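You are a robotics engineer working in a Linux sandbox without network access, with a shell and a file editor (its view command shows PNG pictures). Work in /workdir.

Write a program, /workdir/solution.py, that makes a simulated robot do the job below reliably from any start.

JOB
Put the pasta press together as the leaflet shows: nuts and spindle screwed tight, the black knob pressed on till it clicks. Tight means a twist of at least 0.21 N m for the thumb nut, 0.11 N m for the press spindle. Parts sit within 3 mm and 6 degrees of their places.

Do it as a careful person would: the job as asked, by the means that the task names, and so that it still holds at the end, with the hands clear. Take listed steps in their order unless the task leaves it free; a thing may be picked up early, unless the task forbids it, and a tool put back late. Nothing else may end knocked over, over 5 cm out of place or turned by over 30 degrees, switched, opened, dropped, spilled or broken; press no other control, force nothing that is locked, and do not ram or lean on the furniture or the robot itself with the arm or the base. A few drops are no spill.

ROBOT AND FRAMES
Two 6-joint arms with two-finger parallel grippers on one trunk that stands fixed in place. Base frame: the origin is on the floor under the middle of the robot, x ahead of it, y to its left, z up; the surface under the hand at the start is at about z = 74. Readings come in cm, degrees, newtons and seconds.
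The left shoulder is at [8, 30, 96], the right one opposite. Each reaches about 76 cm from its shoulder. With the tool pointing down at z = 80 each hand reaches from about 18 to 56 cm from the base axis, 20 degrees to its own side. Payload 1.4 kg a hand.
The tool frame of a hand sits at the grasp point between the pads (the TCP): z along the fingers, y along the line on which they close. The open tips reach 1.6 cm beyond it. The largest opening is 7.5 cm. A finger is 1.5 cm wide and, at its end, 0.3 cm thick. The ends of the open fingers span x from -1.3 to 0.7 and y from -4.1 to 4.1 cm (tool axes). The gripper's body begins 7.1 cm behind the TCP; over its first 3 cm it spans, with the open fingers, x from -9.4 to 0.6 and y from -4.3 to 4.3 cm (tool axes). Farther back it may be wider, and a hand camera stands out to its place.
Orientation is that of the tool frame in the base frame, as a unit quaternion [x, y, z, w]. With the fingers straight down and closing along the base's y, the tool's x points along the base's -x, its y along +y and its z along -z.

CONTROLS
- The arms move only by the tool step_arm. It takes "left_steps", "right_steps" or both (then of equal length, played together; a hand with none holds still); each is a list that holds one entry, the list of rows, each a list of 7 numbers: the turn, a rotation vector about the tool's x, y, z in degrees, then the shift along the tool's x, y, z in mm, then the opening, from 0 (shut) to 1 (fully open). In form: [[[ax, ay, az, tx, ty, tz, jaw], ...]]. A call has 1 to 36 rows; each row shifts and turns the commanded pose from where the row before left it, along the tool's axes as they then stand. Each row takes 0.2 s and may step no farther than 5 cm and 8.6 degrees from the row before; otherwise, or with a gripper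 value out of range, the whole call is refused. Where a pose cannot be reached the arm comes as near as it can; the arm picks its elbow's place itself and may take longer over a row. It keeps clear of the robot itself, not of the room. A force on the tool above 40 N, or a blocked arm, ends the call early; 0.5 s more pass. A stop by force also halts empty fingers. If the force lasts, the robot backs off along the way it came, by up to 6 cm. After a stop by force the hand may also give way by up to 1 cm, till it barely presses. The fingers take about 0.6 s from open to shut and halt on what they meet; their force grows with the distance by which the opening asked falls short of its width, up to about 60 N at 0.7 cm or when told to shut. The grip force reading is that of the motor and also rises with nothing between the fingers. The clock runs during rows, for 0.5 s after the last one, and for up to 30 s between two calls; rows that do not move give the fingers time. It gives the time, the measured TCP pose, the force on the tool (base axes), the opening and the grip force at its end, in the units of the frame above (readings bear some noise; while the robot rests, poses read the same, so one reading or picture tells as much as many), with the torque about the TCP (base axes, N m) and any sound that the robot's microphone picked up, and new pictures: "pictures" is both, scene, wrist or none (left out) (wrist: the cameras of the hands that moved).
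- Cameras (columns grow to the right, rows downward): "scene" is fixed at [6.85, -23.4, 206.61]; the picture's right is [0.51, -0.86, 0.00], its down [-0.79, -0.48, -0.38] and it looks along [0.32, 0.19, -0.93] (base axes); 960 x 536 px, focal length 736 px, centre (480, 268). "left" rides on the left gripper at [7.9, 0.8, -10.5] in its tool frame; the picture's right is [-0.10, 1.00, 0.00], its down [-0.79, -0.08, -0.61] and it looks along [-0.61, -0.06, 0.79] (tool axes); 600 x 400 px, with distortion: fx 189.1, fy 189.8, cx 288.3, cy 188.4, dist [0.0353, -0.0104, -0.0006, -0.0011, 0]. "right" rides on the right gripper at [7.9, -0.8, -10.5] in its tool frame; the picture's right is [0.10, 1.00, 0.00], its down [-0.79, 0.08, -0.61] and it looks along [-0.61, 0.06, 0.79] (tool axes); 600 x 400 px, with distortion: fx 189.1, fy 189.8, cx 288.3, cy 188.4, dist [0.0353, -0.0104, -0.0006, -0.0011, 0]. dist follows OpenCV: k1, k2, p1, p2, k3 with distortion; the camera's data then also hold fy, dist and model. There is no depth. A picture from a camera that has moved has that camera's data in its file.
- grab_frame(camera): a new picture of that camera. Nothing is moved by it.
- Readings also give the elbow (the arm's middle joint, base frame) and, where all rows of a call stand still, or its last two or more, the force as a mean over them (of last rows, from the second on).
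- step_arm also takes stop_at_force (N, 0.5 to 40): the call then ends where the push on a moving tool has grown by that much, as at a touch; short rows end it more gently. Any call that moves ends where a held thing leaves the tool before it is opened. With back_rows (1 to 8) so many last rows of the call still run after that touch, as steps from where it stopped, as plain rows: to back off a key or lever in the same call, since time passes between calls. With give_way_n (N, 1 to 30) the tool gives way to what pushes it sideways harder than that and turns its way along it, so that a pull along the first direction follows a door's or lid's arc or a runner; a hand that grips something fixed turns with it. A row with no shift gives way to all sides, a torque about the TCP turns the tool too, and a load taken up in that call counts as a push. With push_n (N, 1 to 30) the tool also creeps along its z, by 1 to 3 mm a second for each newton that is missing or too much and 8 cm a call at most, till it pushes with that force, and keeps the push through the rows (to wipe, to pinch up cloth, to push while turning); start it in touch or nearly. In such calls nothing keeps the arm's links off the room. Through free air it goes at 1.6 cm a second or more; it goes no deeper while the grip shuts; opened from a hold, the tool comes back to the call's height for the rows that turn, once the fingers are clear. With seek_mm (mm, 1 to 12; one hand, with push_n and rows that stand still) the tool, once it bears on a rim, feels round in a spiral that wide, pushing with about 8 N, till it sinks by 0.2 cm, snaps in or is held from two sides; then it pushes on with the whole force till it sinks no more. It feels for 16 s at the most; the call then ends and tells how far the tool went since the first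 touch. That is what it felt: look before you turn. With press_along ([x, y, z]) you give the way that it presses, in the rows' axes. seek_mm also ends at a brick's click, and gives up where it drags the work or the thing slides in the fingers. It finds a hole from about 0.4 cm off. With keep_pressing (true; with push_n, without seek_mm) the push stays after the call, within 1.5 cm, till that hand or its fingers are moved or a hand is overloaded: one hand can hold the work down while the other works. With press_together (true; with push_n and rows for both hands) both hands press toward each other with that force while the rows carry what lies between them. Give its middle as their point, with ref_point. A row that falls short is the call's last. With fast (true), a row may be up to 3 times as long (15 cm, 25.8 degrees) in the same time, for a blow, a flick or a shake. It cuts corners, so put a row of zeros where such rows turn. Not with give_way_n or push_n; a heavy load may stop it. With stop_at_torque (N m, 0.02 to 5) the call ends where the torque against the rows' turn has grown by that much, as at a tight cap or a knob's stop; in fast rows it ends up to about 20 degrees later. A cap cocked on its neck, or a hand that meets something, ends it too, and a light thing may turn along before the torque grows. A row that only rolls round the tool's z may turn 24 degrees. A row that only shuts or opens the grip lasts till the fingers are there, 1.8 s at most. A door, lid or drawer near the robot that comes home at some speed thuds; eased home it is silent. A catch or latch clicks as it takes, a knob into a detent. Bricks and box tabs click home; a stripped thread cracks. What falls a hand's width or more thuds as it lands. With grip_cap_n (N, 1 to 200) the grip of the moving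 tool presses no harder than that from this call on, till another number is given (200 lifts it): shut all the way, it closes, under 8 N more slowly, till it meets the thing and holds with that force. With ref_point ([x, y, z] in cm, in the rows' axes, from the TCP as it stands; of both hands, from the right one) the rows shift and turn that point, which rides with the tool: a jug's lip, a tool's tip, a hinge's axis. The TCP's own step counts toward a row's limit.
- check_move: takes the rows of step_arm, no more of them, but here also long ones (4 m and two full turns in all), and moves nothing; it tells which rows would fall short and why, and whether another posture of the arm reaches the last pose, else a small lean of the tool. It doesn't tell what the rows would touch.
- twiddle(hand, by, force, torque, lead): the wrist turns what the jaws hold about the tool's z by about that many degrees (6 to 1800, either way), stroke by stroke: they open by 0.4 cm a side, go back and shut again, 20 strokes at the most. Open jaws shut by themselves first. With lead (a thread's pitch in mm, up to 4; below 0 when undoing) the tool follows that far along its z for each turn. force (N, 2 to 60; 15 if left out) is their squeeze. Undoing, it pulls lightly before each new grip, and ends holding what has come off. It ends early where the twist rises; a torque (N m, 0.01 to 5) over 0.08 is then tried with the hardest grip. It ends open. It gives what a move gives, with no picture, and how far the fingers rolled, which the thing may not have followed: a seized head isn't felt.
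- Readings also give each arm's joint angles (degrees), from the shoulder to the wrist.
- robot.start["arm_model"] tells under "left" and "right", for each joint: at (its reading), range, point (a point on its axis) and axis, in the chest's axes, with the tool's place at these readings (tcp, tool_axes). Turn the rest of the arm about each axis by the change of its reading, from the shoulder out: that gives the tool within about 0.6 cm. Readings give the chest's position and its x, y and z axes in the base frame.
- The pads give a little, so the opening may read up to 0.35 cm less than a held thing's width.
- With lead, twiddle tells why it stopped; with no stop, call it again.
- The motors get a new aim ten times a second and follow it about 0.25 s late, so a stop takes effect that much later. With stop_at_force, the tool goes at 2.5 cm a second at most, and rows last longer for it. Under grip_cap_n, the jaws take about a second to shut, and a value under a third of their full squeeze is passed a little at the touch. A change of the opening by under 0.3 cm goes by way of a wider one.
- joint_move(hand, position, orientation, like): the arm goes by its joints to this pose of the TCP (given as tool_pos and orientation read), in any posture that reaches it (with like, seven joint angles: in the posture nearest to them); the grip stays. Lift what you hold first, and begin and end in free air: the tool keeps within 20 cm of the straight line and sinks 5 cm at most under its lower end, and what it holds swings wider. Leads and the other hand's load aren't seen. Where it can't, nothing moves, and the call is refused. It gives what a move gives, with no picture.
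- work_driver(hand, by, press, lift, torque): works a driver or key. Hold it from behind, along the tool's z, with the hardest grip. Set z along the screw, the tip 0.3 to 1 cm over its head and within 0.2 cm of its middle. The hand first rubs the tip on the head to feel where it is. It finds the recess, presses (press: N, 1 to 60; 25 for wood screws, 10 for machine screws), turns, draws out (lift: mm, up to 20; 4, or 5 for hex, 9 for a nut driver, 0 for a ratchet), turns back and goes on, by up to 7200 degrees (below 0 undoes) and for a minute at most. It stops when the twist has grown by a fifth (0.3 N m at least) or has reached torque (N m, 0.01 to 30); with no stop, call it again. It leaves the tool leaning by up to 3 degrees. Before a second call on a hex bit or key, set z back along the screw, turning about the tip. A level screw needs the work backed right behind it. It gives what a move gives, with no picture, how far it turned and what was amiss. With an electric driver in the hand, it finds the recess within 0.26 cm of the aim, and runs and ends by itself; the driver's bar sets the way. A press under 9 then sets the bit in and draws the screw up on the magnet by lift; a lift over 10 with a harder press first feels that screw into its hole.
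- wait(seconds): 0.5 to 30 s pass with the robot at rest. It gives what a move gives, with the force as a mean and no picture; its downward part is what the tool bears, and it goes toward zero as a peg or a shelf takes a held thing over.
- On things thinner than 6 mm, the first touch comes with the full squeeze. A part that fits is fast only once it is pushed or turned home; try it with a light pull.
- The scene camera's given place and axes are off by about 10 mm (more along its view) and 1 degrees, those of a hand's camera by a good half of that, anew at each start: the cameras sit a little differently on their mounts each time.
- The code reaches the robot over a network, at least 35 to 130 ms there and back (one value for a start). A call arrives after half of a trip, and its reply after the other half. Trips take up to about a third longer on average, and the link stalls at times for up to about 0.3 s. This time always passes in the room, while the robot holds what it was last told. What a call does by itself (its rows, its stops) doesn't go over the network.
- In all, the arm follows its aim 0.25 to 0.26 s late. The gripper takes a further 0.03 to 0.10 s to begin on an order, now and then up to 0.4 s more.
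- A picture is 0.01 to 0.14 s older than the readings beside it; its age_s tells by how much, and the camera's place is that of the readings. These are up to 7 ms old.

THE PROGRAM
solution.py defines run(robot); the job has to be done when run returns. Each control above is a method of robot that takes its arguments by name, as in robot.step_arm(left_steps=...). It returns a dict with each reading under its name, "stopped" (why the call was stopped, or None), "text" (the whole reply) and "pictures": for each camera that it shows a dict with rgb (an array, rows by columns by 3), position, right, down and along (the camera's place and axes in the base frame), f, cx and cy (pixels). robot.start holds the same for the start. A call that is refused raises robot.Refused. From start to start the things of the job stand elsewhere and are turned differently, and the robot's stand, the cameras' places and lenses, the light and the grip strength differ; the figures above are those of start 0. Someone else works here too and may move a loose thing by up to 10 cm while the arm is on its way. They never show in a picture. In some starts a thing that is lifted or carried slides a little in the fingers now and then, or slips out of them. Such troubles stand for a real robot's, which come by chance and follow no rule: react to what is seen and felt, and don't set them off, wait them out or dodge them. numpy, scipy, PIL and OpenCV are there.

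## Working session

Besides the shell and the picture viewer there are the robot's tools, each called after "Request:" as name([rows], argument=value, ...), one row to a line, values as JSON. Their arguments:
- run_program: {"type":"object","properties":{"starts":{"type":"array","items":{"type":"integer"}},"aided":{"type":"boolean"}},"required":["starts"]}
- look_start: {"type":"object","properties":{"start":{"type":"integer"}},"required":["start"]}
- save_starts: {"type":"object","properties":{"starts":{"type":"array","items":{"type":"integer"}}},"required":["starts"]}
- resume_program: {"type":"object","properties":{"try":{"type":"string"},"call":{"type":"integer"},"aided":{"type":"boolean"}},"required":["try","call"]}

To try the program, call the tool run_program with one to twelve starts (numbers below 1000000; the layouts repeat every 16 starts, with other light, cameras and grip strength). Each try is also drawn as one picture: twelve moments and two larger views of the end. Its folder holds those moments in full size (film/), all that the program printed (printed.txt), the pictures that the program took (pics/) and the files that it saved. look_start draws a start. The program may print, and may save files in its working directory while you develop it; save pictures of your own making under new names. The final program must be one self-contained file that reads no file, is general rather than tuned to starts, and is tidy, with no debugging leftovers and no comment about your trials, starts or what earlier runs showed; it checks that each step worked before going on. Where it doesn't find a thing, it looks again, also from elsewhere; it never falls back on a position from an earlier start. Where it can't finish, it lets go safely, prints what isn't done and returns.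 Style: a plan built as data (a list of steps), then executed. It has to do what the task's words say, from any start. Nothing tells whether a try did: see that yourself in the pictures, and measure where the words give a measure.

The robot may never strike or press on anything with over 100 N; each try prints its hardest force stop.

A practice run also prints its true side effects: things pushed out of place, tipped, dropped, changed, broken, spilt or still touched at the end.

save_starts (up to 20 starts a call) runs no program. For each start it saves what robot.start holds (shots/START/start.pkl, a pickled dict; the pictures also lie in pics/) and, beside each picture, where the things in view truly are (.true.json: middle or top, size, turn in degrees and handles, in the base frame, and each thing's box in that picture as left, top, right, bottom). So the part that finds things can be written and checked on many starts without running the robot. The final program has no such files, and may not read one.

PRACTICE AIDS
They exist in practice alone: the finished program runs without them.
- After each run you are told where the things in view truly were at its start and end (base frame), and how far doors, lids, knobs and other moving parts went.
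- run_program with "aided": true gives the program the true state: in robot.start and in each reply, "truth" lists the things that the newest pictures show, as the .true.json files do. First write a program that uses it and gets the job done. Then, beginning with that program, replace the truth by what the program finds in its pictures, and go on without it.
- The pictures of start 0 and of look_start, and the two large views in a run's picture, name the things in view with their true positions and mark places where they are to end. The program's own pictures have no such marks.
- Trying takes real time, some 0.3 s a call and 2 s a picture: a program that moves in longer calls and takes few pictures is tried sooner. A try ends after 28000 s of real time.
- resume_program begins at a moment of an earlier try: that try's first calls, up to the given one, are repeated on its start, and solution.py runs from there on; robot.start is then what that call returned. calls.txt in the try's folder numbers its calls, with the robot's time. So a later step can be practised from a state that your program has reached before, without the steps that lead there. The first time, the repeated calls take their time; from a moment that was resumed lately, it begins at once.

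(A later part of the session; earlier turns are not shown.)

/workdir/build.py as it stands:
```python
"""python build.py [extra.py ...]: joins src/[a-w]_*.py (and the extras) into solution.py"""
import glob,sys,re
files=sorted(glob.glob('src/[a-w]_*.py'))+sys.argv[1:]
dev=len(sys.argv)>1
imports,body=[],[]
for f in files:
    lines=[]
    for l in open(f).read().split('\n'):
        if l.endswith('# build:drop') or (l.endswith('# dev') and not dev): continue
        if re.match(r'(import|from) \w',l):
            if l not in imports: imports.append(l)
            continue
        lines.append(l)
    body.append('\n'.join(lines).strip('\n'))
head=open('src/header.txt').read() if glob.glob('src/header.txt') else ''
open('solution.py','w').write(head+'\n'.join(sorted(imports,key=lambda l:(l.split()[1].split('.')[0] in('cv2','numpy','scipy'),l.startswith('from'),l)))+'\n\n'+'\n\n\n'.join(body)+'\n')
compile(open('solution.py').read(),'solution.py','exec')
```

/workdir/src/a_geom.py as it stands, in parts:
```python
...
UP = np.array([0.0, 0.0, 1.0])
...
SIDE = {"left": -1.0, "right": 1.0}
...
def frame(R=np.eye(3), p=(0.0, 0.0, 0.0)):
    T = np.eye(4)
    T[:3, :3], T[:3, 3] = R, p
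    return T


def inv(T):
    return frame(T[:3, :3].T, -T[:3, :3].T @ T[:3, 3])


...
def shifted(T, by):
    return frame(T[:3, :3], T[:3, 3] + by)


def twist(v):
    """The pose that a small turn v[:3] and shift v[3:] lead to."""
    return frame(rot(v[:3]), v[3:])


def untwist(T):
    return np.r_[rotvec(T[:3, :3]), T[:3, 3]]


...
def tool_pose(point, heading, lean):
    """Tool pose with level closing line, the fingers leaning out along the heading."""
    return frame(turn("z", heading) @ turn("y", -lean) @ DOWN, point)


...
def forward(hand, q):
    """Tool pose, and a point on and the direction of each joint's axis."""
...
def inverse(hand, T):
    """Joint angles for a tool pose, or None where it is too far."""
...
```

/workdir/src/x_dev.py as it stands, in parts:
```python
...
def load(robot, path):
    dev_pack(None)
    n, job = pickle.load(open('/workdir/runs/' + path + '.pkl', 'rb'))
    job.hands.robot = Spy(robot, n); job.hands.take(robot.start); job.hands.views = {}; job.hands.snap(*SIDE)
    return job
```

View /workdir/start0/pics/000_scene.png

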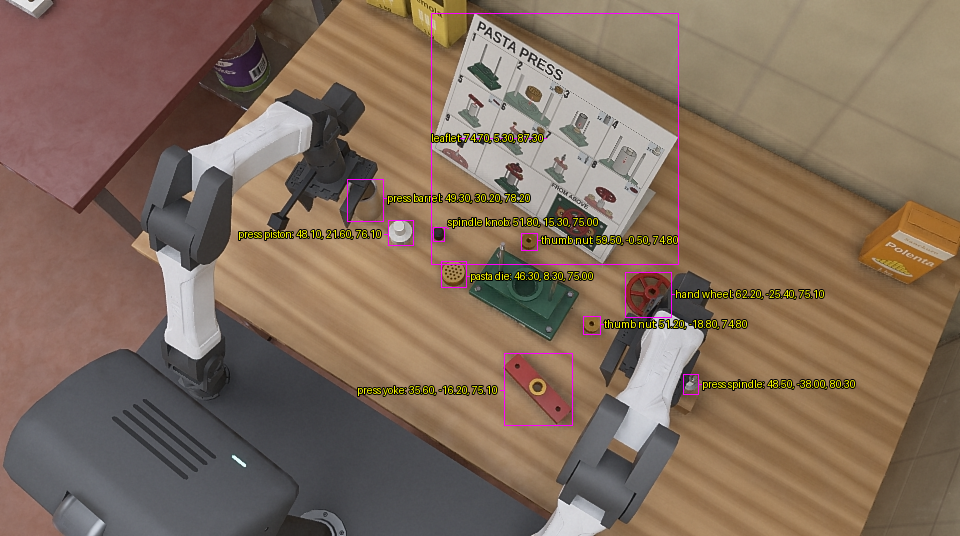

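View /workdir/tmp/leaf.png

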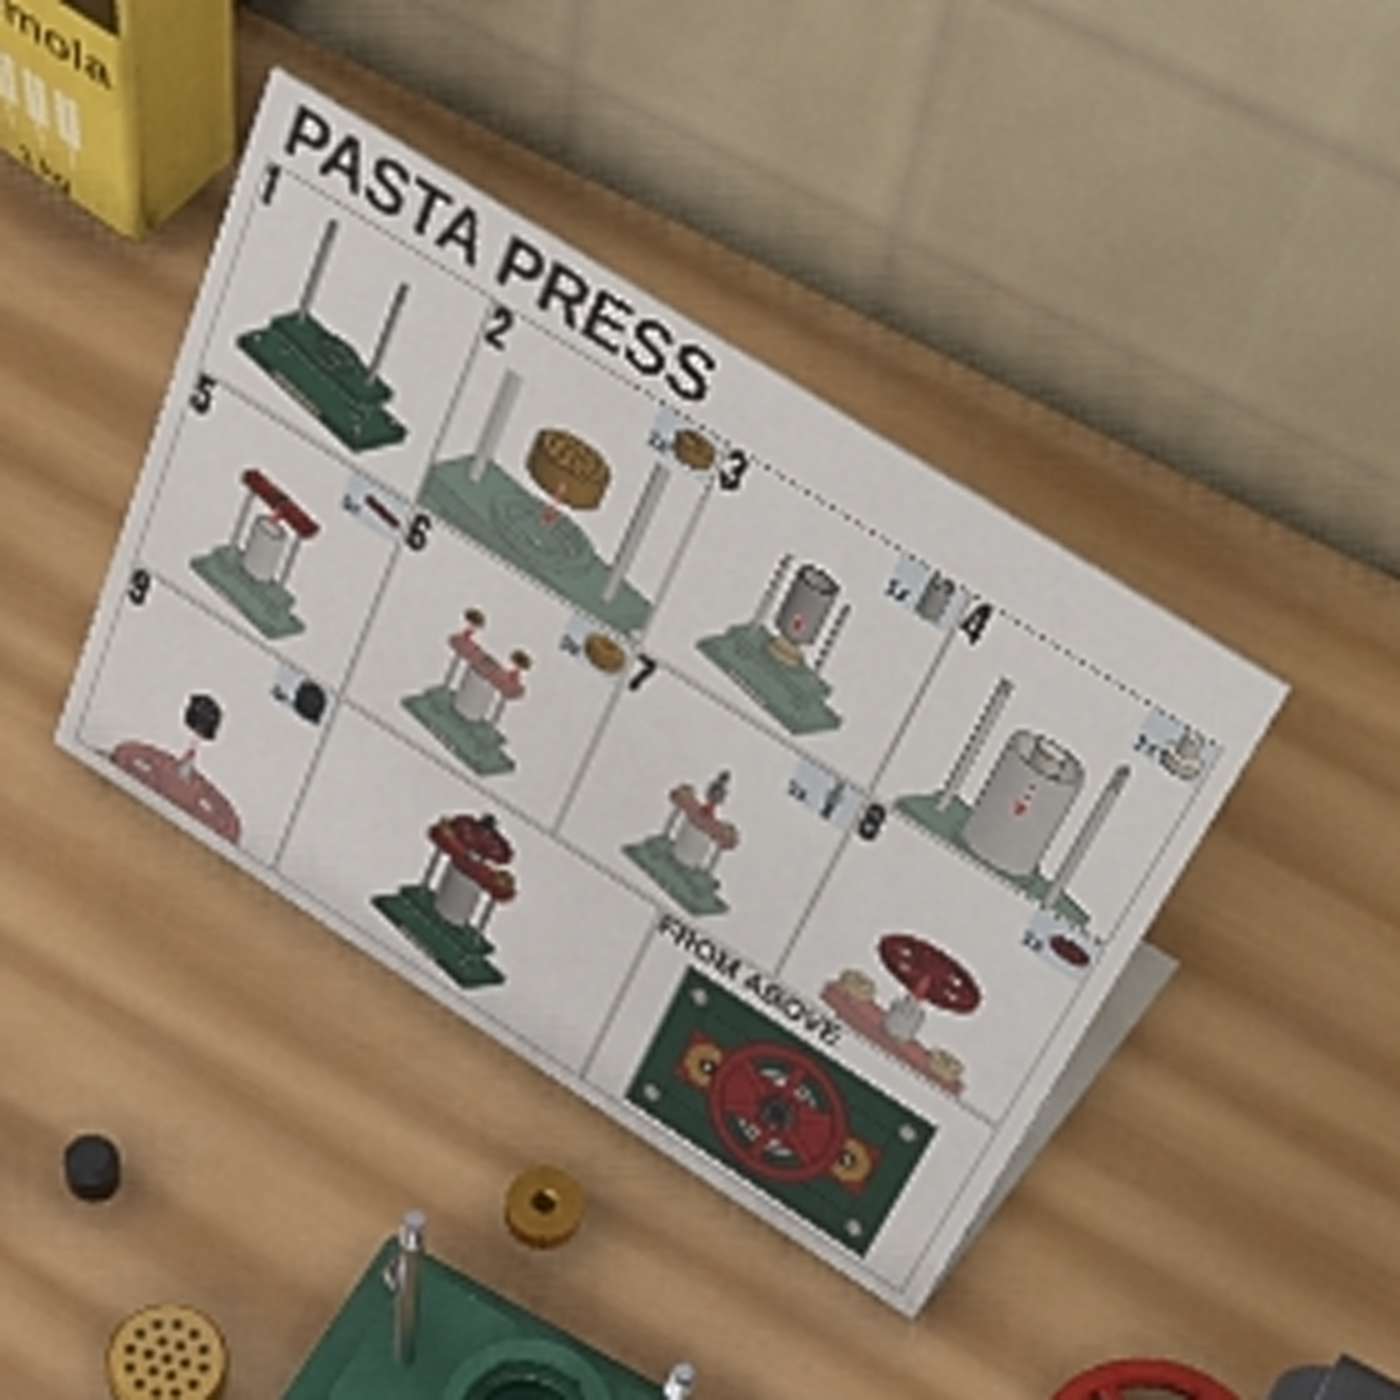

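```bash
cd /workdir && cat runs/011_start0/log.txt | cut -c1-260; cat tmp/dev.py tmp/m3.py tmp/t8.py
```

```text
== yoke
  lean 15 [-1.8  74.03  0.77 50.98] [-inf   0.]
  lean 20 [-1.92 74.03  0.7  47.37] [-inf   0.]
  lean 25 [-2.05 74.03  0.64 44.  ] [-6.93 90.    0.27  5.08]
  lean 30 [-2.18 74.03  0.59 40.88] [-5.52 90.    0.17 12.74]
  lean 35 [-2.3  74.03  0.55 38.03] [-5.35 90.    0.15 18.54]
  lean 40 [-2.42 74.03  0.52 35.45] [-4.27 90.    0.22 23.79]
  lean 45 [-2.52 74.03  0.5  33.19] [-3.65 90.    0.28 28.82]
  lean 50 [-2.6  74.03  0.48 31.23] [-3.48 90.    0.29 33.84]
  lean 55 [-1000.92    74.03    -0.16    29.61] [-4.17 90.    0.2  35.51]
grip 45 74.03 90.0
  #133 look yoke [-14.46 -11.27  -0.  ] [-0.  0.] -16 315/363 base 146/221 true [-14.4 -11.2   0. ] 0 -106.0
  #135 look yoke [-14.47 -11.29  -0.  ] [-0.  0.] -16 301/366 base 152/222 true [-14.4 -11.2   0. ] 0 -106.0
  #137 look yoke [-14.48 -11.29  -0.  ] [-0.  0.] -16 133/339 base 99/205 true [-14.4 -11.2   0. ] 0 -106.0
  #139 look yoke [-14.5  -11.29  -0.  ] [-0.  0.] -16 148/323 base 103/205 true [-14.4 -11.2   0. ] 0 -106.0
  #141 look yoke [-14.53 -11.3   -0.  ] [-0.  0.] -16 140/322 base 105/214 true [-14.4 -11.2   0. ] 0 -106.0
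pick error [ 0.04 -0.11 -0.2  -0.16  0.44  0.52]
opening 3.55 59.9
  #144 look yoke [-15.32 -11.47   2.68] [2.2 0.6] -14 139/294 base 216/314 true [-14.9 -11.3   2.6] 1 -106.0
observer [-18.19  10.5   25.65] [-7.95 12.42 17.89] [ 0.25  0.07 -0.97]
  #147 look yoke [ 0.25 -0.42 18.66] [0.1 0.3] -1 121/293 107/172 base 56/76 288/362 true [ 0.4 -0.4 18.5] 1 -92.0
  #149 look yoke [ 0.14 -0.05 18.32] [ 0.1 -0.1] 0 127/297 120/177 base 51/73 289/348 true [ 0.3 -0.1 18.2] 1 -92.0
  #151 look yoke [ 0.12  0.06 18.33] [-0.1 -0. ] 0 135/301 121/182 base 56/74 286/347 true [ 0.3  0.  18.2] 1 -91.0
  #153 look yoke [-0.05  0.04 17.94] [ 0.7 -0.2] 0 137/303 127/181 base 57/75 278/339 true [ 0.2  0.  17.8] 1 -91.0
  #155 look yoke [-0.17 -0.03 17.96] [ 0.8 -0. ] 0 135/303 119/178 base 56/77 277/338 true [ 0.  -0.1 17.8] 1 -92.0
  #157 look yoke [-0.04 -0.05 18.05] [0.  0.1] 0 135/303 126/178 base 53/76 277/342 true [ 0.1 -0.1 17.9] 1 -92.0
  #159 look yoke [-0.16 -0.1  18.12] [0.2 0.3] 0 127/302 125/177 base 57/77 280/341 true [ 0.  -0.1 17.9] 1 -91.0
SAVED yoke_over call 159 t 281.0
  #160 {'stop_at_force': 8} stopped in row 9 (right hand): the force on the tool changed by as much as was asked; the commanded pose now lies on the row's line, as far along as the tool got F [0.3, -0.4, 0.1] M [0.03, 0.04, -0.01] op 3.55
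  #161 look yoke [ 0.23  0.23 17.91] [-1.  -0.4] 0 127/300 135/186 base 53/72 278/341 true [ 0.4  0.1 17.8] 2 -91.0
  #162 {'push_n': 8, 'seek_mm': 4} the right tool went since the first touch: [0.33, -0.41, 0.0] F [0.2, -1.7, 5.7] M [0.41, 0.15, 0.02] op 3.55
  #163 look yoke [ 0.69 -0.06 18.01] [-5.9 -0.4] 1 111/207 117/170 base 69/82 280/343 true [ 0.8 -0.2 17.7] 6 -91.0
  #165 look yoke [ 0.25 -0.98 15.86] [-4.6  3.7] 0 18/192 18/158 base 104/111 257/314 true [ 1.5 -0.1 14.2] 90 -90.0
  #167 look yoke [ 0.25 -0.98 15.86] [-4.6  3.7] 0 23/340 20/206 base 54/78 256/315 true [ 1.5 -0.1 14.2] 90 -90.0
SAVED yoke_done call 168 t 316.5
== left nut
  lean 15 [-inf   0.] [-inf   0.]
  lean 20 [-inf   0.] [-inf   0.]
  lean 25 [-inf   0.] [-81.08 -29.57  -0.09   2.05]
  lean 30 [-inf   0.] [-3.54 -4.57  0.37 15.68]
  lean 35 [ -5.12 -45.03   0.23   9.8 ] [-2.8   0.43  0.43 26.48]
  lean 40 [ -5.41 -60.03   0.15  16.41] [-2.56  5.43  0.47 33.27]
  lean 45 [ -4.51 -75.03   0.47   7.91] [-2.66  5.43  0.4  42.15]
  lean 50 [ -4.   -80.03   0.48   9.91] [-2.95 10.43  0.34 45.13]
  lean 55 [-1000.35   -30.03    -1.36    56.59] [-3.03 20.43  0.35 38.89]
grip 50 -80.03 10.43
trouble the left hand has no clear way
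  #172 look nut [9.54 4.55 0.  ] [0. 0.]  0/0 0/0 base 148/182 177/203 true [9.5 4.5 0. ] 0 -76.0
  lean 15 [-inf   0.] [-inf   0.]
  lean 20 [-inf   0.] [-inf   0.]
  lean 25 [-inf   0.] [-15.95 -19.56   0.04   2.29]
  lean 30 [-inf   0.] [-3.45 -4.56  0.37 16.74]
  lean 35 [ -6.27 -45.15   0.31   5.34] [-2.94  0.44  0.39 27.12]
  lean 40 [ -3.68 -50.15   0.27  21.96] [-3.19  5.44  0.32 33.69]
  lean 45 [ -4.97 -70.15   0.19  14.93] [-3.02  5.44  0.33 42.52]
  lean 50 [ -3.1  -75.15   0.46  18.54] [-3.85 10.44  0.21 45.37]
  lean 55 [-1000.36   -30.15    -1.71    54.84] [-5.52 10.44  0.11 44.3 ]
  #175 look nut [9.75 4.31 0.  ] [0. 0.]  40/96 base 200/225 true [9.5 4.5 0. ] 0 -76.0
trouble moved
  #177 look nut [9.75 4.31 0.  ] [0. 0.]  0/0 0/0 base 143/175 173/202 true [9.5 4.5 0. ] 0 -76.0
  lean 15 [-inf   0.] [-inf   0.]
  lean 20 [-inf   0.] [-inf   0.]
  lean 25 [-inf   0.] [-14.73 -29.54  -0.01   4.86]
  lean 30 [-inf   0.] [-3.3  -4.54  0.41 16.63]
  lean 35 [ -5.56 -45.09   0.35   6.1 ] [-3.12  0.46  0.35 27.1 ]
  lean 40 [ -3.69 -55.09   0.3   18.81] [-3.04  0.46  0.33 37.69]
  lean 45 [ -4.86 -70.09   0.2   15.35] [-3.14  5.46  0.3  42.56]
  lean 50 [ -3.46 -75.09   0.36  18.92] [-4.05  5.46  0.19 50.26]
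  lean 55 [-1000.36   -30.09    -1.63    55.15] [-5.16 10.46  0.12 44.31]
observer [-21.65  -7.3   27.65] [-19.74   0.4   16.83] [ 0.  0. -1.]
import sys,pickle,time; sys.path.insert(0,'/workdir/src')
from h_hands import *
np.set_printoptions(precision=2,suppress=True,linewidth=220)
NAMES={'pasta die':'die','press barrel':'barrel','press piston':'piston','press yoke':'yoke','hand wheel':'wheel','thumb nut':'nut','press spindle':'spindle','spindle knob':'knob'}
BASE=np.array([50,-5,74.])
ALL=['base','yoke','wheel','die','piston','barrel','spindle','stand','knob','left nut','right nut']
def reading(r,h): return frame(Rotation.from_quat(r[h+'_orientation']).as_matrix(), r[h+'_tool_pos'])
def follow(w,r):
    for h,a in w.arms.items(): a.follow(reading(r,h),np.delete(r[h+'_joint angles'],2),r[h+'_opening'])
def truth_bodies(log):
    th={}
    for r in log:
        for t in r.get('truth',[]):
            if t['name'] in NAMES: th[(NAMES[t['name']],*t['centre'][:2])]=frame(turn('z',t['yaw']+90),np.r_[t['centre'][:2],t['foot_top_z'][0]]-BASE)
    out=[(k[0],v) for k,v in th.items()]
    out+=[('stand',frame(np.eye(3),(*v[:2,3],0))) for k,v in out if k=='spindle']
    return out
def draw(pic,o,off=None,q=None,k=3,flip=True):
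    im=cv2.resize(np.clip(pic.rgb,0,255).astype(np.uint8)[...,::-1],None,fx=k,fy=k,interpolation=cv2.INTER_CUBIC).copy()
    for i,p in enumerate(o.pixel):
        c=(0,255,0) if q is None or (q[i]>0.1 and abs(off[i])<1) else (255,255,0) if q[i]>0.1 else (255,0,255)
        cv2.circle(im,tuple(int(v) for v in ((p+.5)*k-.5)*16),12,c,-1,cv2.LINE_AA,4)
    return np.ascontiguousarray(im[::-1,::-1]) if flip else im
def overlay(w,v,k=3):
    b,l=w.scene(v.arm);o=Outline(v.picture,v.arm.camera.pose,b,range(len(l)));off,q=o.match(v.picture,np.full(len(o.body),1.0));return draw(v.picture,o,off,q,k)
import sys,cv2,numpy as np,glob
# m3.py RUN name[:x,y,w] ... ; montage of overlays (coordinates in the 2x upright picture)
d=sorted(glob.glob('runs/'+sys.argv[1]+'*'))[0];ims=[]
W=900 if len(sys.argv)<=6 else 640
for a in sys.argv[2:]:
    n,_,c=a.partition(':');im=cv2.imread(f'{d}/o{int(n[:-1]):04d}{n[-1]}.jpg')
    if c: x,y,w=map(int,c.split(','));im=cv2.getRectSubPix(im,(w,w*2//3),(x,y))
    im=cv2.resize(im,(W,W*2//3),interpolation=cv2.INTER_AREA if im.shape[1]>W else cv2.INTER_CUBIC);cv2.putText(im,n,(5,20),0,0.6,(255,255,0),2);ims.append(im)
cols=min(len(ims),2 if W==900 else 3)
while len(ims)%cols: ims.append(ims[0]*0)
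cv2.imwrite('tmp/a.png',np.vstack([np.hstack(ims[i:i+cols]) for i in range(0,len(ims),cols)]))
from dev import *
def survey(log,verbose=True):
    w=World(ALL);follow(w,log[0]);t=time.time()
    for h,a in w.arms.items(): a.camera.local=inv(a.read)@Picture(log[0]['pictures'][h]).given;a.nominal=a.camera.local
    views=[]
    for r in log:
        follow(w,r);views+=[View(a,r['pictures'][h]) for h,a in w.arms.items()]
    ok=find_base(w,views[:2]+views[4:6]);t1=time.time()
    for v in views: w.recall(v);w.fit(v)
    print(st,ok,[ '%d/%d'%v.support[w.things['base']] for v in views])
    for n in ALL[1:]:
        th=w.things[n]
        if n!='stand' and not find_thing(w,views[2:],th,turned(frame(p=UP*0.8*(n=='spindle')),TURN_PERIOD.get(th.kind,0),8)): print('  MISSED',n)
    t2=time.time()
    for v in views: w.recall(v);w.fit(v)
    print('  t',round(t1-t,1),round(t2-t1,1),round(time.time()-t2,1),[ '%d/%d'%v.support[v.arm.tool] for v in views])
    return w,views
if __name__=='__main__':
  for st in sys.argv[1:]:
    log=pickle.load(open(f'runs/005_start{st}/log.pkl','rb'))
    w,views=survey(log)
    tb=truth_bodies(log)
    for th in w.known()[1:]:
        e=min([th.pose[:2,3]-P[:2,3]+[0,5*(st=='29')] for k,P in tb if k==th.kind],key=np.linalg.norm)
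        print(' |',th.kind[:3],(e*10).round(1),th.debug[0],*th.debug[1][th.name=='left nut':][:1],end='')
    print()
```

```bash
cd /workdir && cat src/x_fric.py; ls runs/006_start0 runs/010_start0 | head -40; python - <<'E'
import pickle
f=open('runs/011_start0/calls.pkl','rb')
n,kw,r=pickle.load(f)
n,kw,r=pickle.load(f)
print(r['text']); print(r.keys()); print(r.get('truth'))
E
```

```text
import pickle
def reading(r,h):
    return frame(Rotation.from_quat(r[h+'_orientation']).as_matrix(), r[h+'_tool_pos'])
def run(robot):
    r=robot.start; log=[]
    cmd={h:tool_pose((40,-30*s,89),0,0) for h,s in SIDE.items()}
    def go(qs,n=1,tag=''):
        kw={}
        for h in SIDE:
            q0=inverse(h,cmd[h]);rows=[]
            for i in range(n):
                T=forward(h,q0+(qs[h]-q0)*(i+1)/n)[0];d=untwist(inv(cmd[h])@T);cmd[h]=T
                rows.append([*np.degrees(d[:3]).tolist(),*(d[3:]*10).tolist(),1.0])
            kw[h+'_steps']=[rows]
        r=robot.step_arm(**kw)
        log.append((tag,{h:(inverse(h,cmd[h]),inverse(h,reading(r,h)),r[h+'_contact_force'],r[h+'_ft_torque']) for h in SIDE}))
        return r
    q={h:inverse(h,tool_pose((56,-30*s,92),0,32)) for h,s in SIDE.items()}
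    go(q,10,'go')
    for sg,n in((1,10),(-1,20),(1,20)):
        for i in range(n):
            q={h:q[h]+0.15*sg*np.array([1,1,-1,1,1,1]) for h in q};go(q,1,'step')
    rg=np.random.default_rng(0)
    for i in range(20):
        go({h:q[h]+rg.normal(0,2,6) for h in q},3,'rand')
        go({h:inverse(h,cmd[h]) for h in q},3,'rest')
    pickle.dump(log,open('log.pkl','wb'))
runs/006_start0:
calls.txt
film
film.png
log.pkl
pics
printed.txt
solution.py

runs/010_start0:
barrel_done.pkl
barrel_over.pkl
calls.txt
die_done.pkl
die_over.pkl
film
film.png
log.txt
o0014l.jpg
o0016l.jpg
o0018l.jpg
o0020l.jpg
o0022l.jpg
o0025l.jpg
o0028l.jpg
o0028r.jpg
o0030l.jpg
o0030r.jpg
o0032l.jpg
o0032r.jpg
o0034l.jpg
o0034r.jpg
o0036l.jpg
o0036r.jpg
o0041l.jpg
o0041r.jpg
o0044l.jpg
o0044r.jpg
o0046l.jpg
o0046r.jpg
time_s: 239.1
left_tool_pos: [36.19, 30.8, 96.17]
left_orientation: [0.049, 0.991, 0.024, 0.123]
left_contact_force: [0.4, -0.3, 0.2]
left_ft_torque: [0.03, 0.03, 0.04]
left_opening: 2.94
left_grip_force: 0.1
left_joint angles: [0.4, 3.0, 0.0, 105.0, 57.8, 92.1, -5.6]
left_elbow: [9.41, 30.01, 122.4]
right_tool_pos: [43.47, -21.06, 90.21]
right_orientation: [0.019, 0.989, 0.013, 0.149]
right_contact_force: [0.9, -0.4, -0.1]
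right_ft_torque: [0.01, 0.0, 0.04]
right_opening: 0.0
right_grip_force: 46.1
right_joint angles: [12.9, 20.2, 0.0, 98.0, 44.8, 92.7, 14.8]
right_elbow: [16.79, -27.5, 120.79]
left joints allow a turn about the tool's z of: [110.0, -130.0]
chest position: [0.01, -0.01, 96.01]
chest axes: [[1.0, 0.0, 0.0], [0.0, 1.0, 0.0], [0.0, 0.0, 1.0]]
dict_keys(['stopped', 'text', 'time_s', 'left_tool_pos', 'left_orientation', 'left_contact_force', 'left_ft_torque', 'left_opening', 'left_grip_force', 'left_joint angles', 'left_elbow', 'right_tool_pos', 'right_orientation', 'right_contact_force', 'right_ft_torque', 'right_opening', 'right_grip_force', 'right_joint angles', 'right_elbow', "left joints allow a turn about the tool's z of", 'chest position', 'chest axes', 'truth'])
[{'name': 'pasta die', 'centre': [50.0, -5.0, 80.0], 'size': [4.6, 4.6, 2.0], 'yaw': -27.0, 'tilt': 0, 'foot_top_z': [79.0, 81.0]}, {'name': 'press barrel', 'centre': [49.9, -4.9, 83.9], 'size': [5.6, 5.6, 8.5], 'yaw': -73.0, 'tilt': 0, 'foot_top_z': [79.7, 88.2]}, {'name': 'press piston', 'centre': [49.8, -5.0, 83.1], 'size': [4.6, 4.6, 4.2], 'yaw': -141.0, 'tilt': 0, 'foot_top_z': [81.0, 85.2]}, {'name': 'press yoke', 'centre': [35.6, -16.2, 75.1], 'size': [13.8, 3.6, 2.2], 'yaw': -106.0, 'tilt': 0, 'foot_top_z': [74.0, 76.2]}, {'name': 'hand wheel', 'centre': [62.2, -25.4, 75.1], 'size': [9.4, 9.4, 2.3], 'yaw': -97.0, 'tilt': 0, 'foot_top_z': [74.0, 76.3]}, {'name': 'thumb nut', 'centre': [59.5, -0.5, 74.8], 'size': [3.0, 3.0, 1.6], 'yaw': -76.0, 'tilt': 0, 'foot_top_z': [74.0, 75.6]}, {'name': 'thumb nut', 'centre': [51.2, -18.8, 74.8], 'size': [3.0, 3.0, 1.6], 'yaw': -97.0, 'tilt': 0, 'foot_top_z': [74.0, 75.6]}, {'name': 'press spindle', 'centre': [48.5, -38.0, 80.3], 'size': [2.8, 2.8, 11.0], 'yaw': -90.0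, 'tilt': 0, 'foot_top_z': [74.8, 85.8]}, {'name': 'spindle knob', 'centre': [51.8, 15.3, 75.0], 'size': [2.2, 2.2, 2.1], 'yaw': -99.0, 'tilt': 0, 'foot_top_z': [74.0, 76.1]}, {'name': 'leaflet', 'centre': [74.7, 5.3, 87.3], 'size': [42.0, 19.3, 26.5], 'yaw': -95.0, 'tilt': 0, 'foot_top_z': [74.0, 100.5]}]
```

```bash
cd /workdir && cat > tmp/k1.py <<'E'
from dev import *
for st in (0,3):
  log=pickle.load(open(f'runs/006_start{st}/log.pkl','rb'))
  for h in SIDE:
    D=[];T=[]
    for tag,d in log:
        qc,q,F,M=d[h]
        P,pts,ax=forward(h,q)
        J=np.c_[np.cross(ax,P[:3,3]-pts)/100,ax]
        tau=J@np.r_[F,M]
        D.append(qc-q);T.append(tau)
        if st==0 and h=='right': print(tag,(qc-q),tau,F,M)
    D=np.array(D);T=np.array(T)
    print(st,h,[np.polyfit(np.radians(D[:,i]),T[:,i],1)[0].round(1) for i in range(6)],[np.corrcoef(D[:,i],T[:,i])[0,1].round(2) for i in range(6)])
E
export OMP_NUM_THREADS=1; cd /workdir && PYTHONPATH=$PYTHONPATH:tmp python tmp/k1.py | cut -c1-170 | awk 'NR<40 || NR>75'
```

```text
0 left [np.float64(-15.7), np.float64(0.0), np.float64(-34.7), np.float64(17.9), np.float64(-3.1), np.float64(-4.5)] [np.float64(-0.2), np.float64(0.0), np.float64(-0.46)
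go [-0.05  0.84 -1.94  1.26 -0.18  0.24] [ 0.01 -0.04 -0.03  0.02 -0.01 -0.01] [0.1, 0.0, 0.2] [0.0, 0.06, 0.01]
step [-0.08  0.93 -2.05  1.42 -0.1   0.35] [-0.16  0.46  1.13  0.82  0.07 -0.05] [-3.4, -0.4, -0.7] [-0.02, -0.02, 0.03]
step [ 0.03  1.2  -2.34  1.85  0.03  0.47] [-0.17 -0.32 -0.14  0.04  0.03 -0.03] [-0.3, -0.4, 0.8] [0.02, 0.05, 0.03]
step [ 0.12  1.35 -2.51  2.02  0.15  0.57] [ 0.07 -0.2   0.17  0.27 -0.02 -0.02] [-1.3, 0.1, 0.6] [-0.01, 0.03, 0.02]
step [ 0.13  1.23 -2.61  2.13  0.01  0.66] [-0.21  0.24  0.74  0.56  0.02 -0.02] [-2.4, -0.5, -0.3] [0.05, -0.01, 0.03]
step [ 0.04  1.24 -2.59  2.14 -0.26  0.45] [-0.23  0.54  0.83  0.5   0.04 -0.01] [-1.9, -0.5, -1.0] [0.04, -0.02, 0.01]
step [ 0.15  1.38 -2.77  2.33 -0.13  0.56] [-0.09 -0.1   0.34  0.37  0.01  0.01] [-1.7, -0.2, 0.4] [0.03, 0.02, 0.0]
step [ 0.02  1.53 -3.    2.55 -0.1   0.58] [ 0.    0.28  1.03  0.8   0.01 -0.04] [-3.5, -0.1, -0.3] [-0.02, -0.02, 0.03]
step [ 0.09  1.63 -3.1   2.71  0.01  0.67] [-0.43 -0.25  0.18  0.29  0.17 -0.12] [-1.5, -1.0, 0.7] [-0.04, 0.01, 0.06]
step [ 0.15  1.28 -2.6   2.34  0.2   0.59] [-0.14  0.2   0.45  0.32  0.02 -0.05] [-1.3, -0.4, -0.3] [0.02, 0.0, 0.05]
step [ 0.29  1.43 -2.75  2.49  0.45  0.71] [ 0.08 -0.19  0.16  0.2  -0.02 -0.02] [-1.3, 0.1, 0.4] [-0.01, -0.06, 0.02]
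step [ 0.14  1.26 -2.57  2.33  0.3   0.56] [-0.02 -0.3   0.3   0.41 -0.02 -0.05] [-2.2, -0.2, 0.8] [0.02, -0.02, 0.06]
step [ 0.02  1.11 -2.4   2.16  0.03  0.35] [-0.25  0.15  0.51  0.39  0.08 -0.01] [-1.7, -0.5, -0.2] [0.0, -0.02, -0.01]
step [-0.09  0.97 -2.08  1.83 -0.1   0.24] [ 0.07 -0.1   0.41  0.4  -0.01 -0.01] [-2.1, 0.1, 0.3] [-0.02, -0.05, 0.01]
step [-0.07  0.8  -1.75  1.74 -0.2   0.12] [ 0.38 -0.64 -0.71 -0.34 -0.14  0.05] [1.1, 0.8, 1.3] [0.02, 0.03, -0.01]
step [-0.19  0.67 -1.67  1.65 -0.33  0.  ] [ 0.52 -0.44 -0.15  0.08 -0.17  0.02] [-0.7, 1.0, 1.0] [-0.01, 0.01, 0.02]
step [-0.31  0.52 -1.52  1.5  -0.46 -0.13] [ 0.24  0.11  0.17  0.11 -0.09  0.09] [-0.4, 0.6, -0.2] [0.02, 0.0, -0.06]
step [-0.27  0.4  -1.61  1.6  -0.42  0.22] [-0.02  0.22  0.37  0.26  0.04 -0.  ] [-0.9, 0.0, -0.3] [-0.04, 0.03, -0.02]
step [-0.3   0.2  -1.41  1.44 -0.51  0.17] [ 0.1  -0.07 -0.14 -0.1  -0.02  0.  ] [0.4, 0.2, 0.1] [-0.01, 0.0, 0.0]
step [-0.24  0.   -1.39  1.58 -0.5  -0.06] [ 0.15 -0.01 -0.14 -0.12 -0.05 -0.04] [0.6, 0.2, 0.0] [-0.01, 0.02, 0.05]
step [-0.27 -0.02 -1.49  1.55 -0.58 -0.1 ] [ 0.45 -0.2  -0.69 -0.51 -0.16  0.04] [2.4, 0.9, 0.3] [0.01, 0.06, 0.0]
step [-0.21 -0.2  -1.36  1.45 -0.37 -0.03] [ 0.38 -0.14 -0.86 -0.72 -0.11  0.05] [3.2, 0.8, 0.0] [-0.01, 0.01, -0.02]
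step [-0.35 -0.34 -1.19  1.28 -0.51 -0.17] [ 0.63 -0.08 -0.42 -0.35 -0.23  0.09] [1.5, 1.3, 0.0] [0.03, -0.01, -0.02]
step [-0.28 -0.2  -1.94  1.84 -0.48  0.09] [ 0.2   0.27 -0.03 -0.16 -0.05  0.06] [0.9, 0.5, -0.7] [-0.01, -0.02, -0.05]
step [-0.31 -0.31 -1.89  1.76 -0.57  0.04] [ 0.34 -0.2  -0.3  -0.16 -0.11  0.04] [0.7, 0.7, 0.4] [0.0, 0.03, -0.01]
step [-0.41 -0.45 -1.71  1.57 -0.7  -0.07] [ 0.22  0.08 -0.24 -0.29 -0.09  0.06] [1.2, 0.5, -0.4] [0.02, -0.05, -0.03]
step [-0.34 -0.5  -1.69  1.56 -0.73 -0.04] [ 0.16 -0.5  -0.6  -0.33 -0.03  0.04] [1.0, 0.4, 0.9] [-0.02, -0.02, -0.04]
step [-0.35 -0.46 -1.77  1.69 -0.51  0.09] [-0.32  0.04 -0.38 -0.38  0.12 -0.01] [1.7, -0.6, -0.3] [-0.01, -0.02, -0.03]
step [-0.37 -0.54 -1.49  1.45 -0.59  0.05] [ 0.13  0.02 -0.17 -0.16 -0.06  0.04] [0.8, 0.3, -0.1] [0.02, 0.01, -0.02]
step [-0.37 -0.28 -1.76  1.68 -0.68 -0.08] [-0.29 -0.22 -0.8  -0.6   0.1  -0.02] [2.7, -0.6, 0.3] [0.0, 0.04, -0.01]
step [-0.39 -0.45 -1.63  1.56 -0.73 -0.02] [ 0.14 -0.53 -1.13 -0.76 -0.03  0.04] [3.2, 0.3, 0.9] [-0.01, 0.04, -0.04]
step [-0.18 -0.23 -2.05  1.7  -0.41  0.27] [-0.22 -0.16  0.02  0.07  0.08 -0.  ] [-0.6, -0.4, 0.3] [0.0, -0.04, -0.02]
step [-0.05 -0.11 -2.19  1.85 -0.27  0.39] [ 0.23  0.23  0.38  0.24 -0.04  0.01] [-0.9, 0.5, -0.4] [-0.04, 0.0, -0.01]
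step [ 0.03  0.   -2.13  1.84 -0.13  0.6 ] [ 0.21  0.06  0.05  0.02 -0.06  0.  ] [0.0, 0.4, -0.1] [-0.01, 0.01, 0.01]
step [ 0.06  0.2  -2.38  2.04 -0.05  0.64] [-0.02  0.09 -0.24 -0.26  0.   -0.02] [1.3, -0.1, -0.3] [0.0, 0.01, 0.02]
step [ 0.14  0.32 -2.53  2.22  0.12  0.49] [ 0.08  0.49  0.2  -0.04 -0.03 -0.02] [0.6, 0.1, -1.1] [0.0, -0.01, 0.03]
step [ 0.06  0.5  -2.69  2.33 -0.16  0.65] [ 0.02  0.36  0.57  0.36 -0.    0.02] [-1.3, 0.1, -0.6] [0.0, 0.01, -0.02]
step [ 0.05  0.65 -2.76  2.43  0.05  0.74] [-0.73  0.21  0.52  0.38  0.22 -0.07] [-1.6, -1.5, -0.3] [0.03, -0.01, 0.02]
rest [-0.31  0.94 -1.19  1.77  0.25  0.36] [-0.04 -0.11 -0.1  -0.05  0.01 -0.01] [0.1, -0.1, 0.2] [0.0, -0.01, 0.01]
rand [-0.13 -0.71 -1.84  1.18 -0.62 -0.26] [-0.17  0.15  0.17  0.09  0.08 -0.01] [-0.3, -0.3, -0.3] [-0.02, -0.01, -0.02]
rest [-0.09 -0.73 -1.78  1.15 -0.49 -0.25] [-0.03  0.26  0.07 -0.03 -0.02  0.05] [0.5, 0.0, -0.5] [0.04, 0.04, -0.03]
rand [-0.25 -0.4  -1.07  1.81 -0.24  0.08] [ 0.54  0.43 -0.16 -0.35 -0.18  0.03] [1.9, 1.1, -1.2] [-0.02, 0.01, 0.01]
rest [-0.25 -0.41 -1.09  1.83 -0.24  0.08] [ 0.23 -0.16 -0.75 -0.63 -0.04  0.01] [2.6, 0.5, -0.1] [-0.05, -0.03, -0.01]
rand [-0.11  0.05 -1.99  1.87 -0.72  0.45] [-0.06  0.32  0.46  0.25  0.03 -0.02] [-1.1, -0.2, -0.7] [-0.01, -0.06, 0.01]
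rest [-0.11  0.04 -1.89  1.79 -0.72  0.45] [-0.08  0.17  0.29  0.19  0.05 -0.02] [-0.7, -0.2, -0.3] [-0.03, 0.0, 0.0]
rand [-0.3   0.93 -1.56  1.62 -0.31 -0.01] [ 0.13 -0.7  -0.72 -0.31 -0.05  0.02] [1.1, 0.3, 1.4] [0.0, 0.05, -0.01]
rest [-0.28  0.84 -1.45  1.49 -0.3   0.  ] [ 0.13 -0.22 -0.31 -0.17 -0.04  0.02] [0.7, 0.3, 0.4] [0.0, 0.02, -0.01]
rand [-0.35 -0.4  -2.02  1.45 -0.21  0.69] [-0.42  0.57  0.43  0.15  0.13 -0.06] [-0.1, -0.9, -1.1] [0.01, 0.03, 0.03]
rest [-0.18 -0.51 -1.83  1.36 -0.04  0.69] [ 0.01 -0.23 -0.57 -0.42 -0.01 -0.02] [1.8, 0.0, 0.3] [0.0, 0.02, 0.03]
rand [ 0.12  1.34 -2.33  2.58  0.14  0.39] [-0.68 -0.12  0.12  0.18  0.22 -0.07] [-0.8, -1.4, 0.4] [0.01, 0.01, 0.01]
rest [ 0.11  1.35 -2.31  2.56  0.14  0.38] [-0.2   0.16  0.36  0.25  0.07 -0.  ] [-1.1, -0.4, -0.2] [0.0, -0.02, -0.02]
rand [-0.04 -0.39 -1.73  1.99  0.37  0.18] [ 0.16  0.14 -0.57 -0.61 -0.06  0.02] [2.8, 0.3, -0.7] [0.0, -0.01, 0.0]
rest [-0.04 -0.52 -1.53  1.77  0.37  0.17] [ 0.17  0.13 -0.08 -0.15 -0.08  0.06] [0.7, 0.4, -0.4] [0.03, -0.01, -0.03]
rand [-0.36 -0.25 -2.36  1.47 -0.4  -0.13] [ 0.11  0.27  0.36  0.22 -0.03  0.07] [-0.7, 0.3, -0.5] [0.02, 0.01, -0.05]
rest [-0.39 -0.14 -2.5   1.62 -0.53 -0.12] [ 0.59  0.18 -0.21 -0.28 -0.15  0.05] [1.5, 1.2, -0.4] [-0.03, 0.0, -0.02]
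0 right [np.float64(-14.6), np.float64(-0.4), np.float64(-40.5), np.float64(19.8), np.float64(0.1), np.float64(-4.4)] [np.float64(-0.18), np.float64(-0.01), np.float64(-0
3 left [np.float64(-25.8), np.float64(2.1), np.float64(-32.0), np.float64(18.1), np.float64(-0.6), np.float64(-2.7)] [np.float64(-0.36), np.float64(0.07), np.float64(-0.5
3 right [np.float64(-22.8), np.float64(2.1), np.float64(-29.6), np.float64(1.8), np.float64(1.2), np.float64(-3.0)] [np.float64(-0.35), np.float64(0.06), np.float64(-0.4)
```

```bash
cd /workdir && cat > src/x_fric.py <<'E'
import pickle
def reading(r,h):
    return frame(Rotation.from_quat(r[h+'_orientation']).as_matrix(), r[h+'_tool_pos'])
def run(robot):
    r=robot.start; log=[]
    cmd={h:reading(r,h) for h,s in SIDE.items()}
    def go(paths,tag='',**opt):
        kw={}
        for h in paths:
            rows=[]
            for T in paths[h]:
                d=untwist(inv(cmd[h])@T);cmd[h]=T
                rows.append([*np.degrees(d[:3]).tolist(),*(d[3:]*10).tolist(),0.0])
            kw[h+'_steps']=[rows]
        r=robot.step_arm(**kw,**opt)
        log.append((tag,r['stopped'],{h:(cmd[h],reading(r,h),r[h+'_contact_force'],r[h+'_ft_torque'],r[h+'_joint angles']) for h in SIDE}))
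        return r
    def line(a,b,n):
        d=untwist(inv(a)@b);return [a@twist(d*(i+1)/n) for i in range(n)]
    def to(goals,n,tag='',**opt): return go({h:line(cmd[h],g,n) for h,g in goals.items()},tag,**opt)
    to(cmd.copy(),2,'zero')
    W={'right':tool_pose((50,-5,97),35,35),'left':tool_pose((55,40,95),-20,30)}
    to({h:shifted(cmd[h],9*UP) for h in W},4)
    to(W,12,'go')
    rg=np.random.default_rng(0)
    def rnd(): return {h:shifted(W[h],np.r_[rg.uniform(-.2,.2,2),0]) for h in W}
    def back(h,T,up,dq): return forward(h,inverse(h,shifted(T,up*UP))+np.array([dq,0,0,0,2*dq,2*dq]))[0]
    for name,up,dq,n in (('A',2,.5,2),('B',2,.5,5),('C',2,.5,16),('D',2,0,5),('E',4,1,8)):
        for i in range(10):
            G=rnd()
            go({h:line(cmd[h],back(h,G[h],up,dq),3)+line(back(h,G[h],up,dq),G[h],n) for h in W},name)
            if name=='B':
                to({h:shifted(G[h],-0.3*UP) for h in W},1,'B+')
    for name,amp,n in (('F',1.6,10),('G',1.6,24)):
        for i in range(10):
            G=rnd()
            go({h:[forward(h,inverse(h,G[h])+(-1)**k*np.array([.22,.65,-.35,-.3,.28,.25])*(1+amp*(1-2*k/n)*1.0))[0] for k in range(n*4//5)]+[G[h]] for h in W},name)
    for i in range(10):
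        G=rnd();dq=np.array([.6,-1.5,-1,-1,1,1])
        go({h:line(cmd[h],forward(h,inverse(h,G[h])+dq)[0],2)+[forward(h,inverse(h,G[h])+dq*f)[0] for f in (.75,.5,.25,0)] for h in W},'H')
    to({h:shifted(W[h],2*UP) for h in W},2)
    for i in range(40): to({h:shifted(cmd[h],-.1*UP) for h in W},1,'S')
    to({h:shifted(W[h],2*UP) for h in W},2)
    to({'right':tool_pose((38,-33,97),0,20),'left':tool_pose((38,33,97),0,20)},10)
    P={'right':tool_pose((38,-33,77.5),0,30),'left':tool_pose((38,33,77.5),40,30)}
    to(P,10,'table')
    for h in P:
        for i in range(9): to({h:shifted(P[h],-.5*i*UP)},2,'press'+h)
        Q=cmd[h]
        for i in range(14): to({h:forward(h,inverse(h,Q)+rg.uniform(-1,1,6)*[.7,.7,.7,4,4,8])[0]},3,'press'+h)
        to({h:shifted(P[h],4*UP)},5,'up')
    pickle.dump(log,open('log.pkl','wb'))
E
python build.py src/x_fric.py
```

```text
(no output)
```

Request:
run_program(starts=[0], aided=true)

```text
start 0: the program ran to its end; ended at 342 s after 185 calls; force stops 1, the hardest at 41 N; side effects: none; picture: runs/012_start0/film.png
truly, at the start (base frame, cm): pasta die middle [46.3, 8.3, 75.0], turned -73.0 degrees; press barrel middle [49.3, 30.2, 78.2], turned -82.0 degrees; press piston middle [48.1, 21.6, 76.1], turned -118.0 degrees; press yoke middle [35.6, -16.2, 75.1], turned -106.0 degrees; hand wheel middle [62.2, -25.4, 75.1], turned -97.0 degrees; thumb nut middle [59.5, -0.5, 74.8], turned -76.0 degrees; thumb nut middle [51.2, -18.8, 74.8], turned -97.0 degrees; press spindle middle [48.5, -38.0, 80.3], turned -90.0 degrees; spindle knob middle [51.8, 15.3, 75.0], turned -99.0 degrees; leaflet middle [74.7, 5.3, 87.3], turned -95.0 degrees
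truly, at the end (base frame, cm): pasta die middle [46.3, 8.3, 75.0], turned -73.0 degrees; press barrel middle [49.3, 30.2, 78.2], turned -82.0 degrees; press piston middle [48.1, 21.6, 76.1], turned -118.0 degrees; press yoke middle [35.6, -16.2, 75.1], turned -106.0 degrees; hand wheel middle [62.2, -25.4, 75.1], turned -97.0 degrees; thumb nut middle [59.5, -0.5, 74.8], turned -76.0 degrees; thumb nut middle [51.2, -18.8, 74.8], turned -97.0 degrees; press spindle middle [48.5, -38.0, 80.3], turned -90.0 degrees; spindle knob middle [51.8, 15.3, 75.0], turned -99.0 degrees
```

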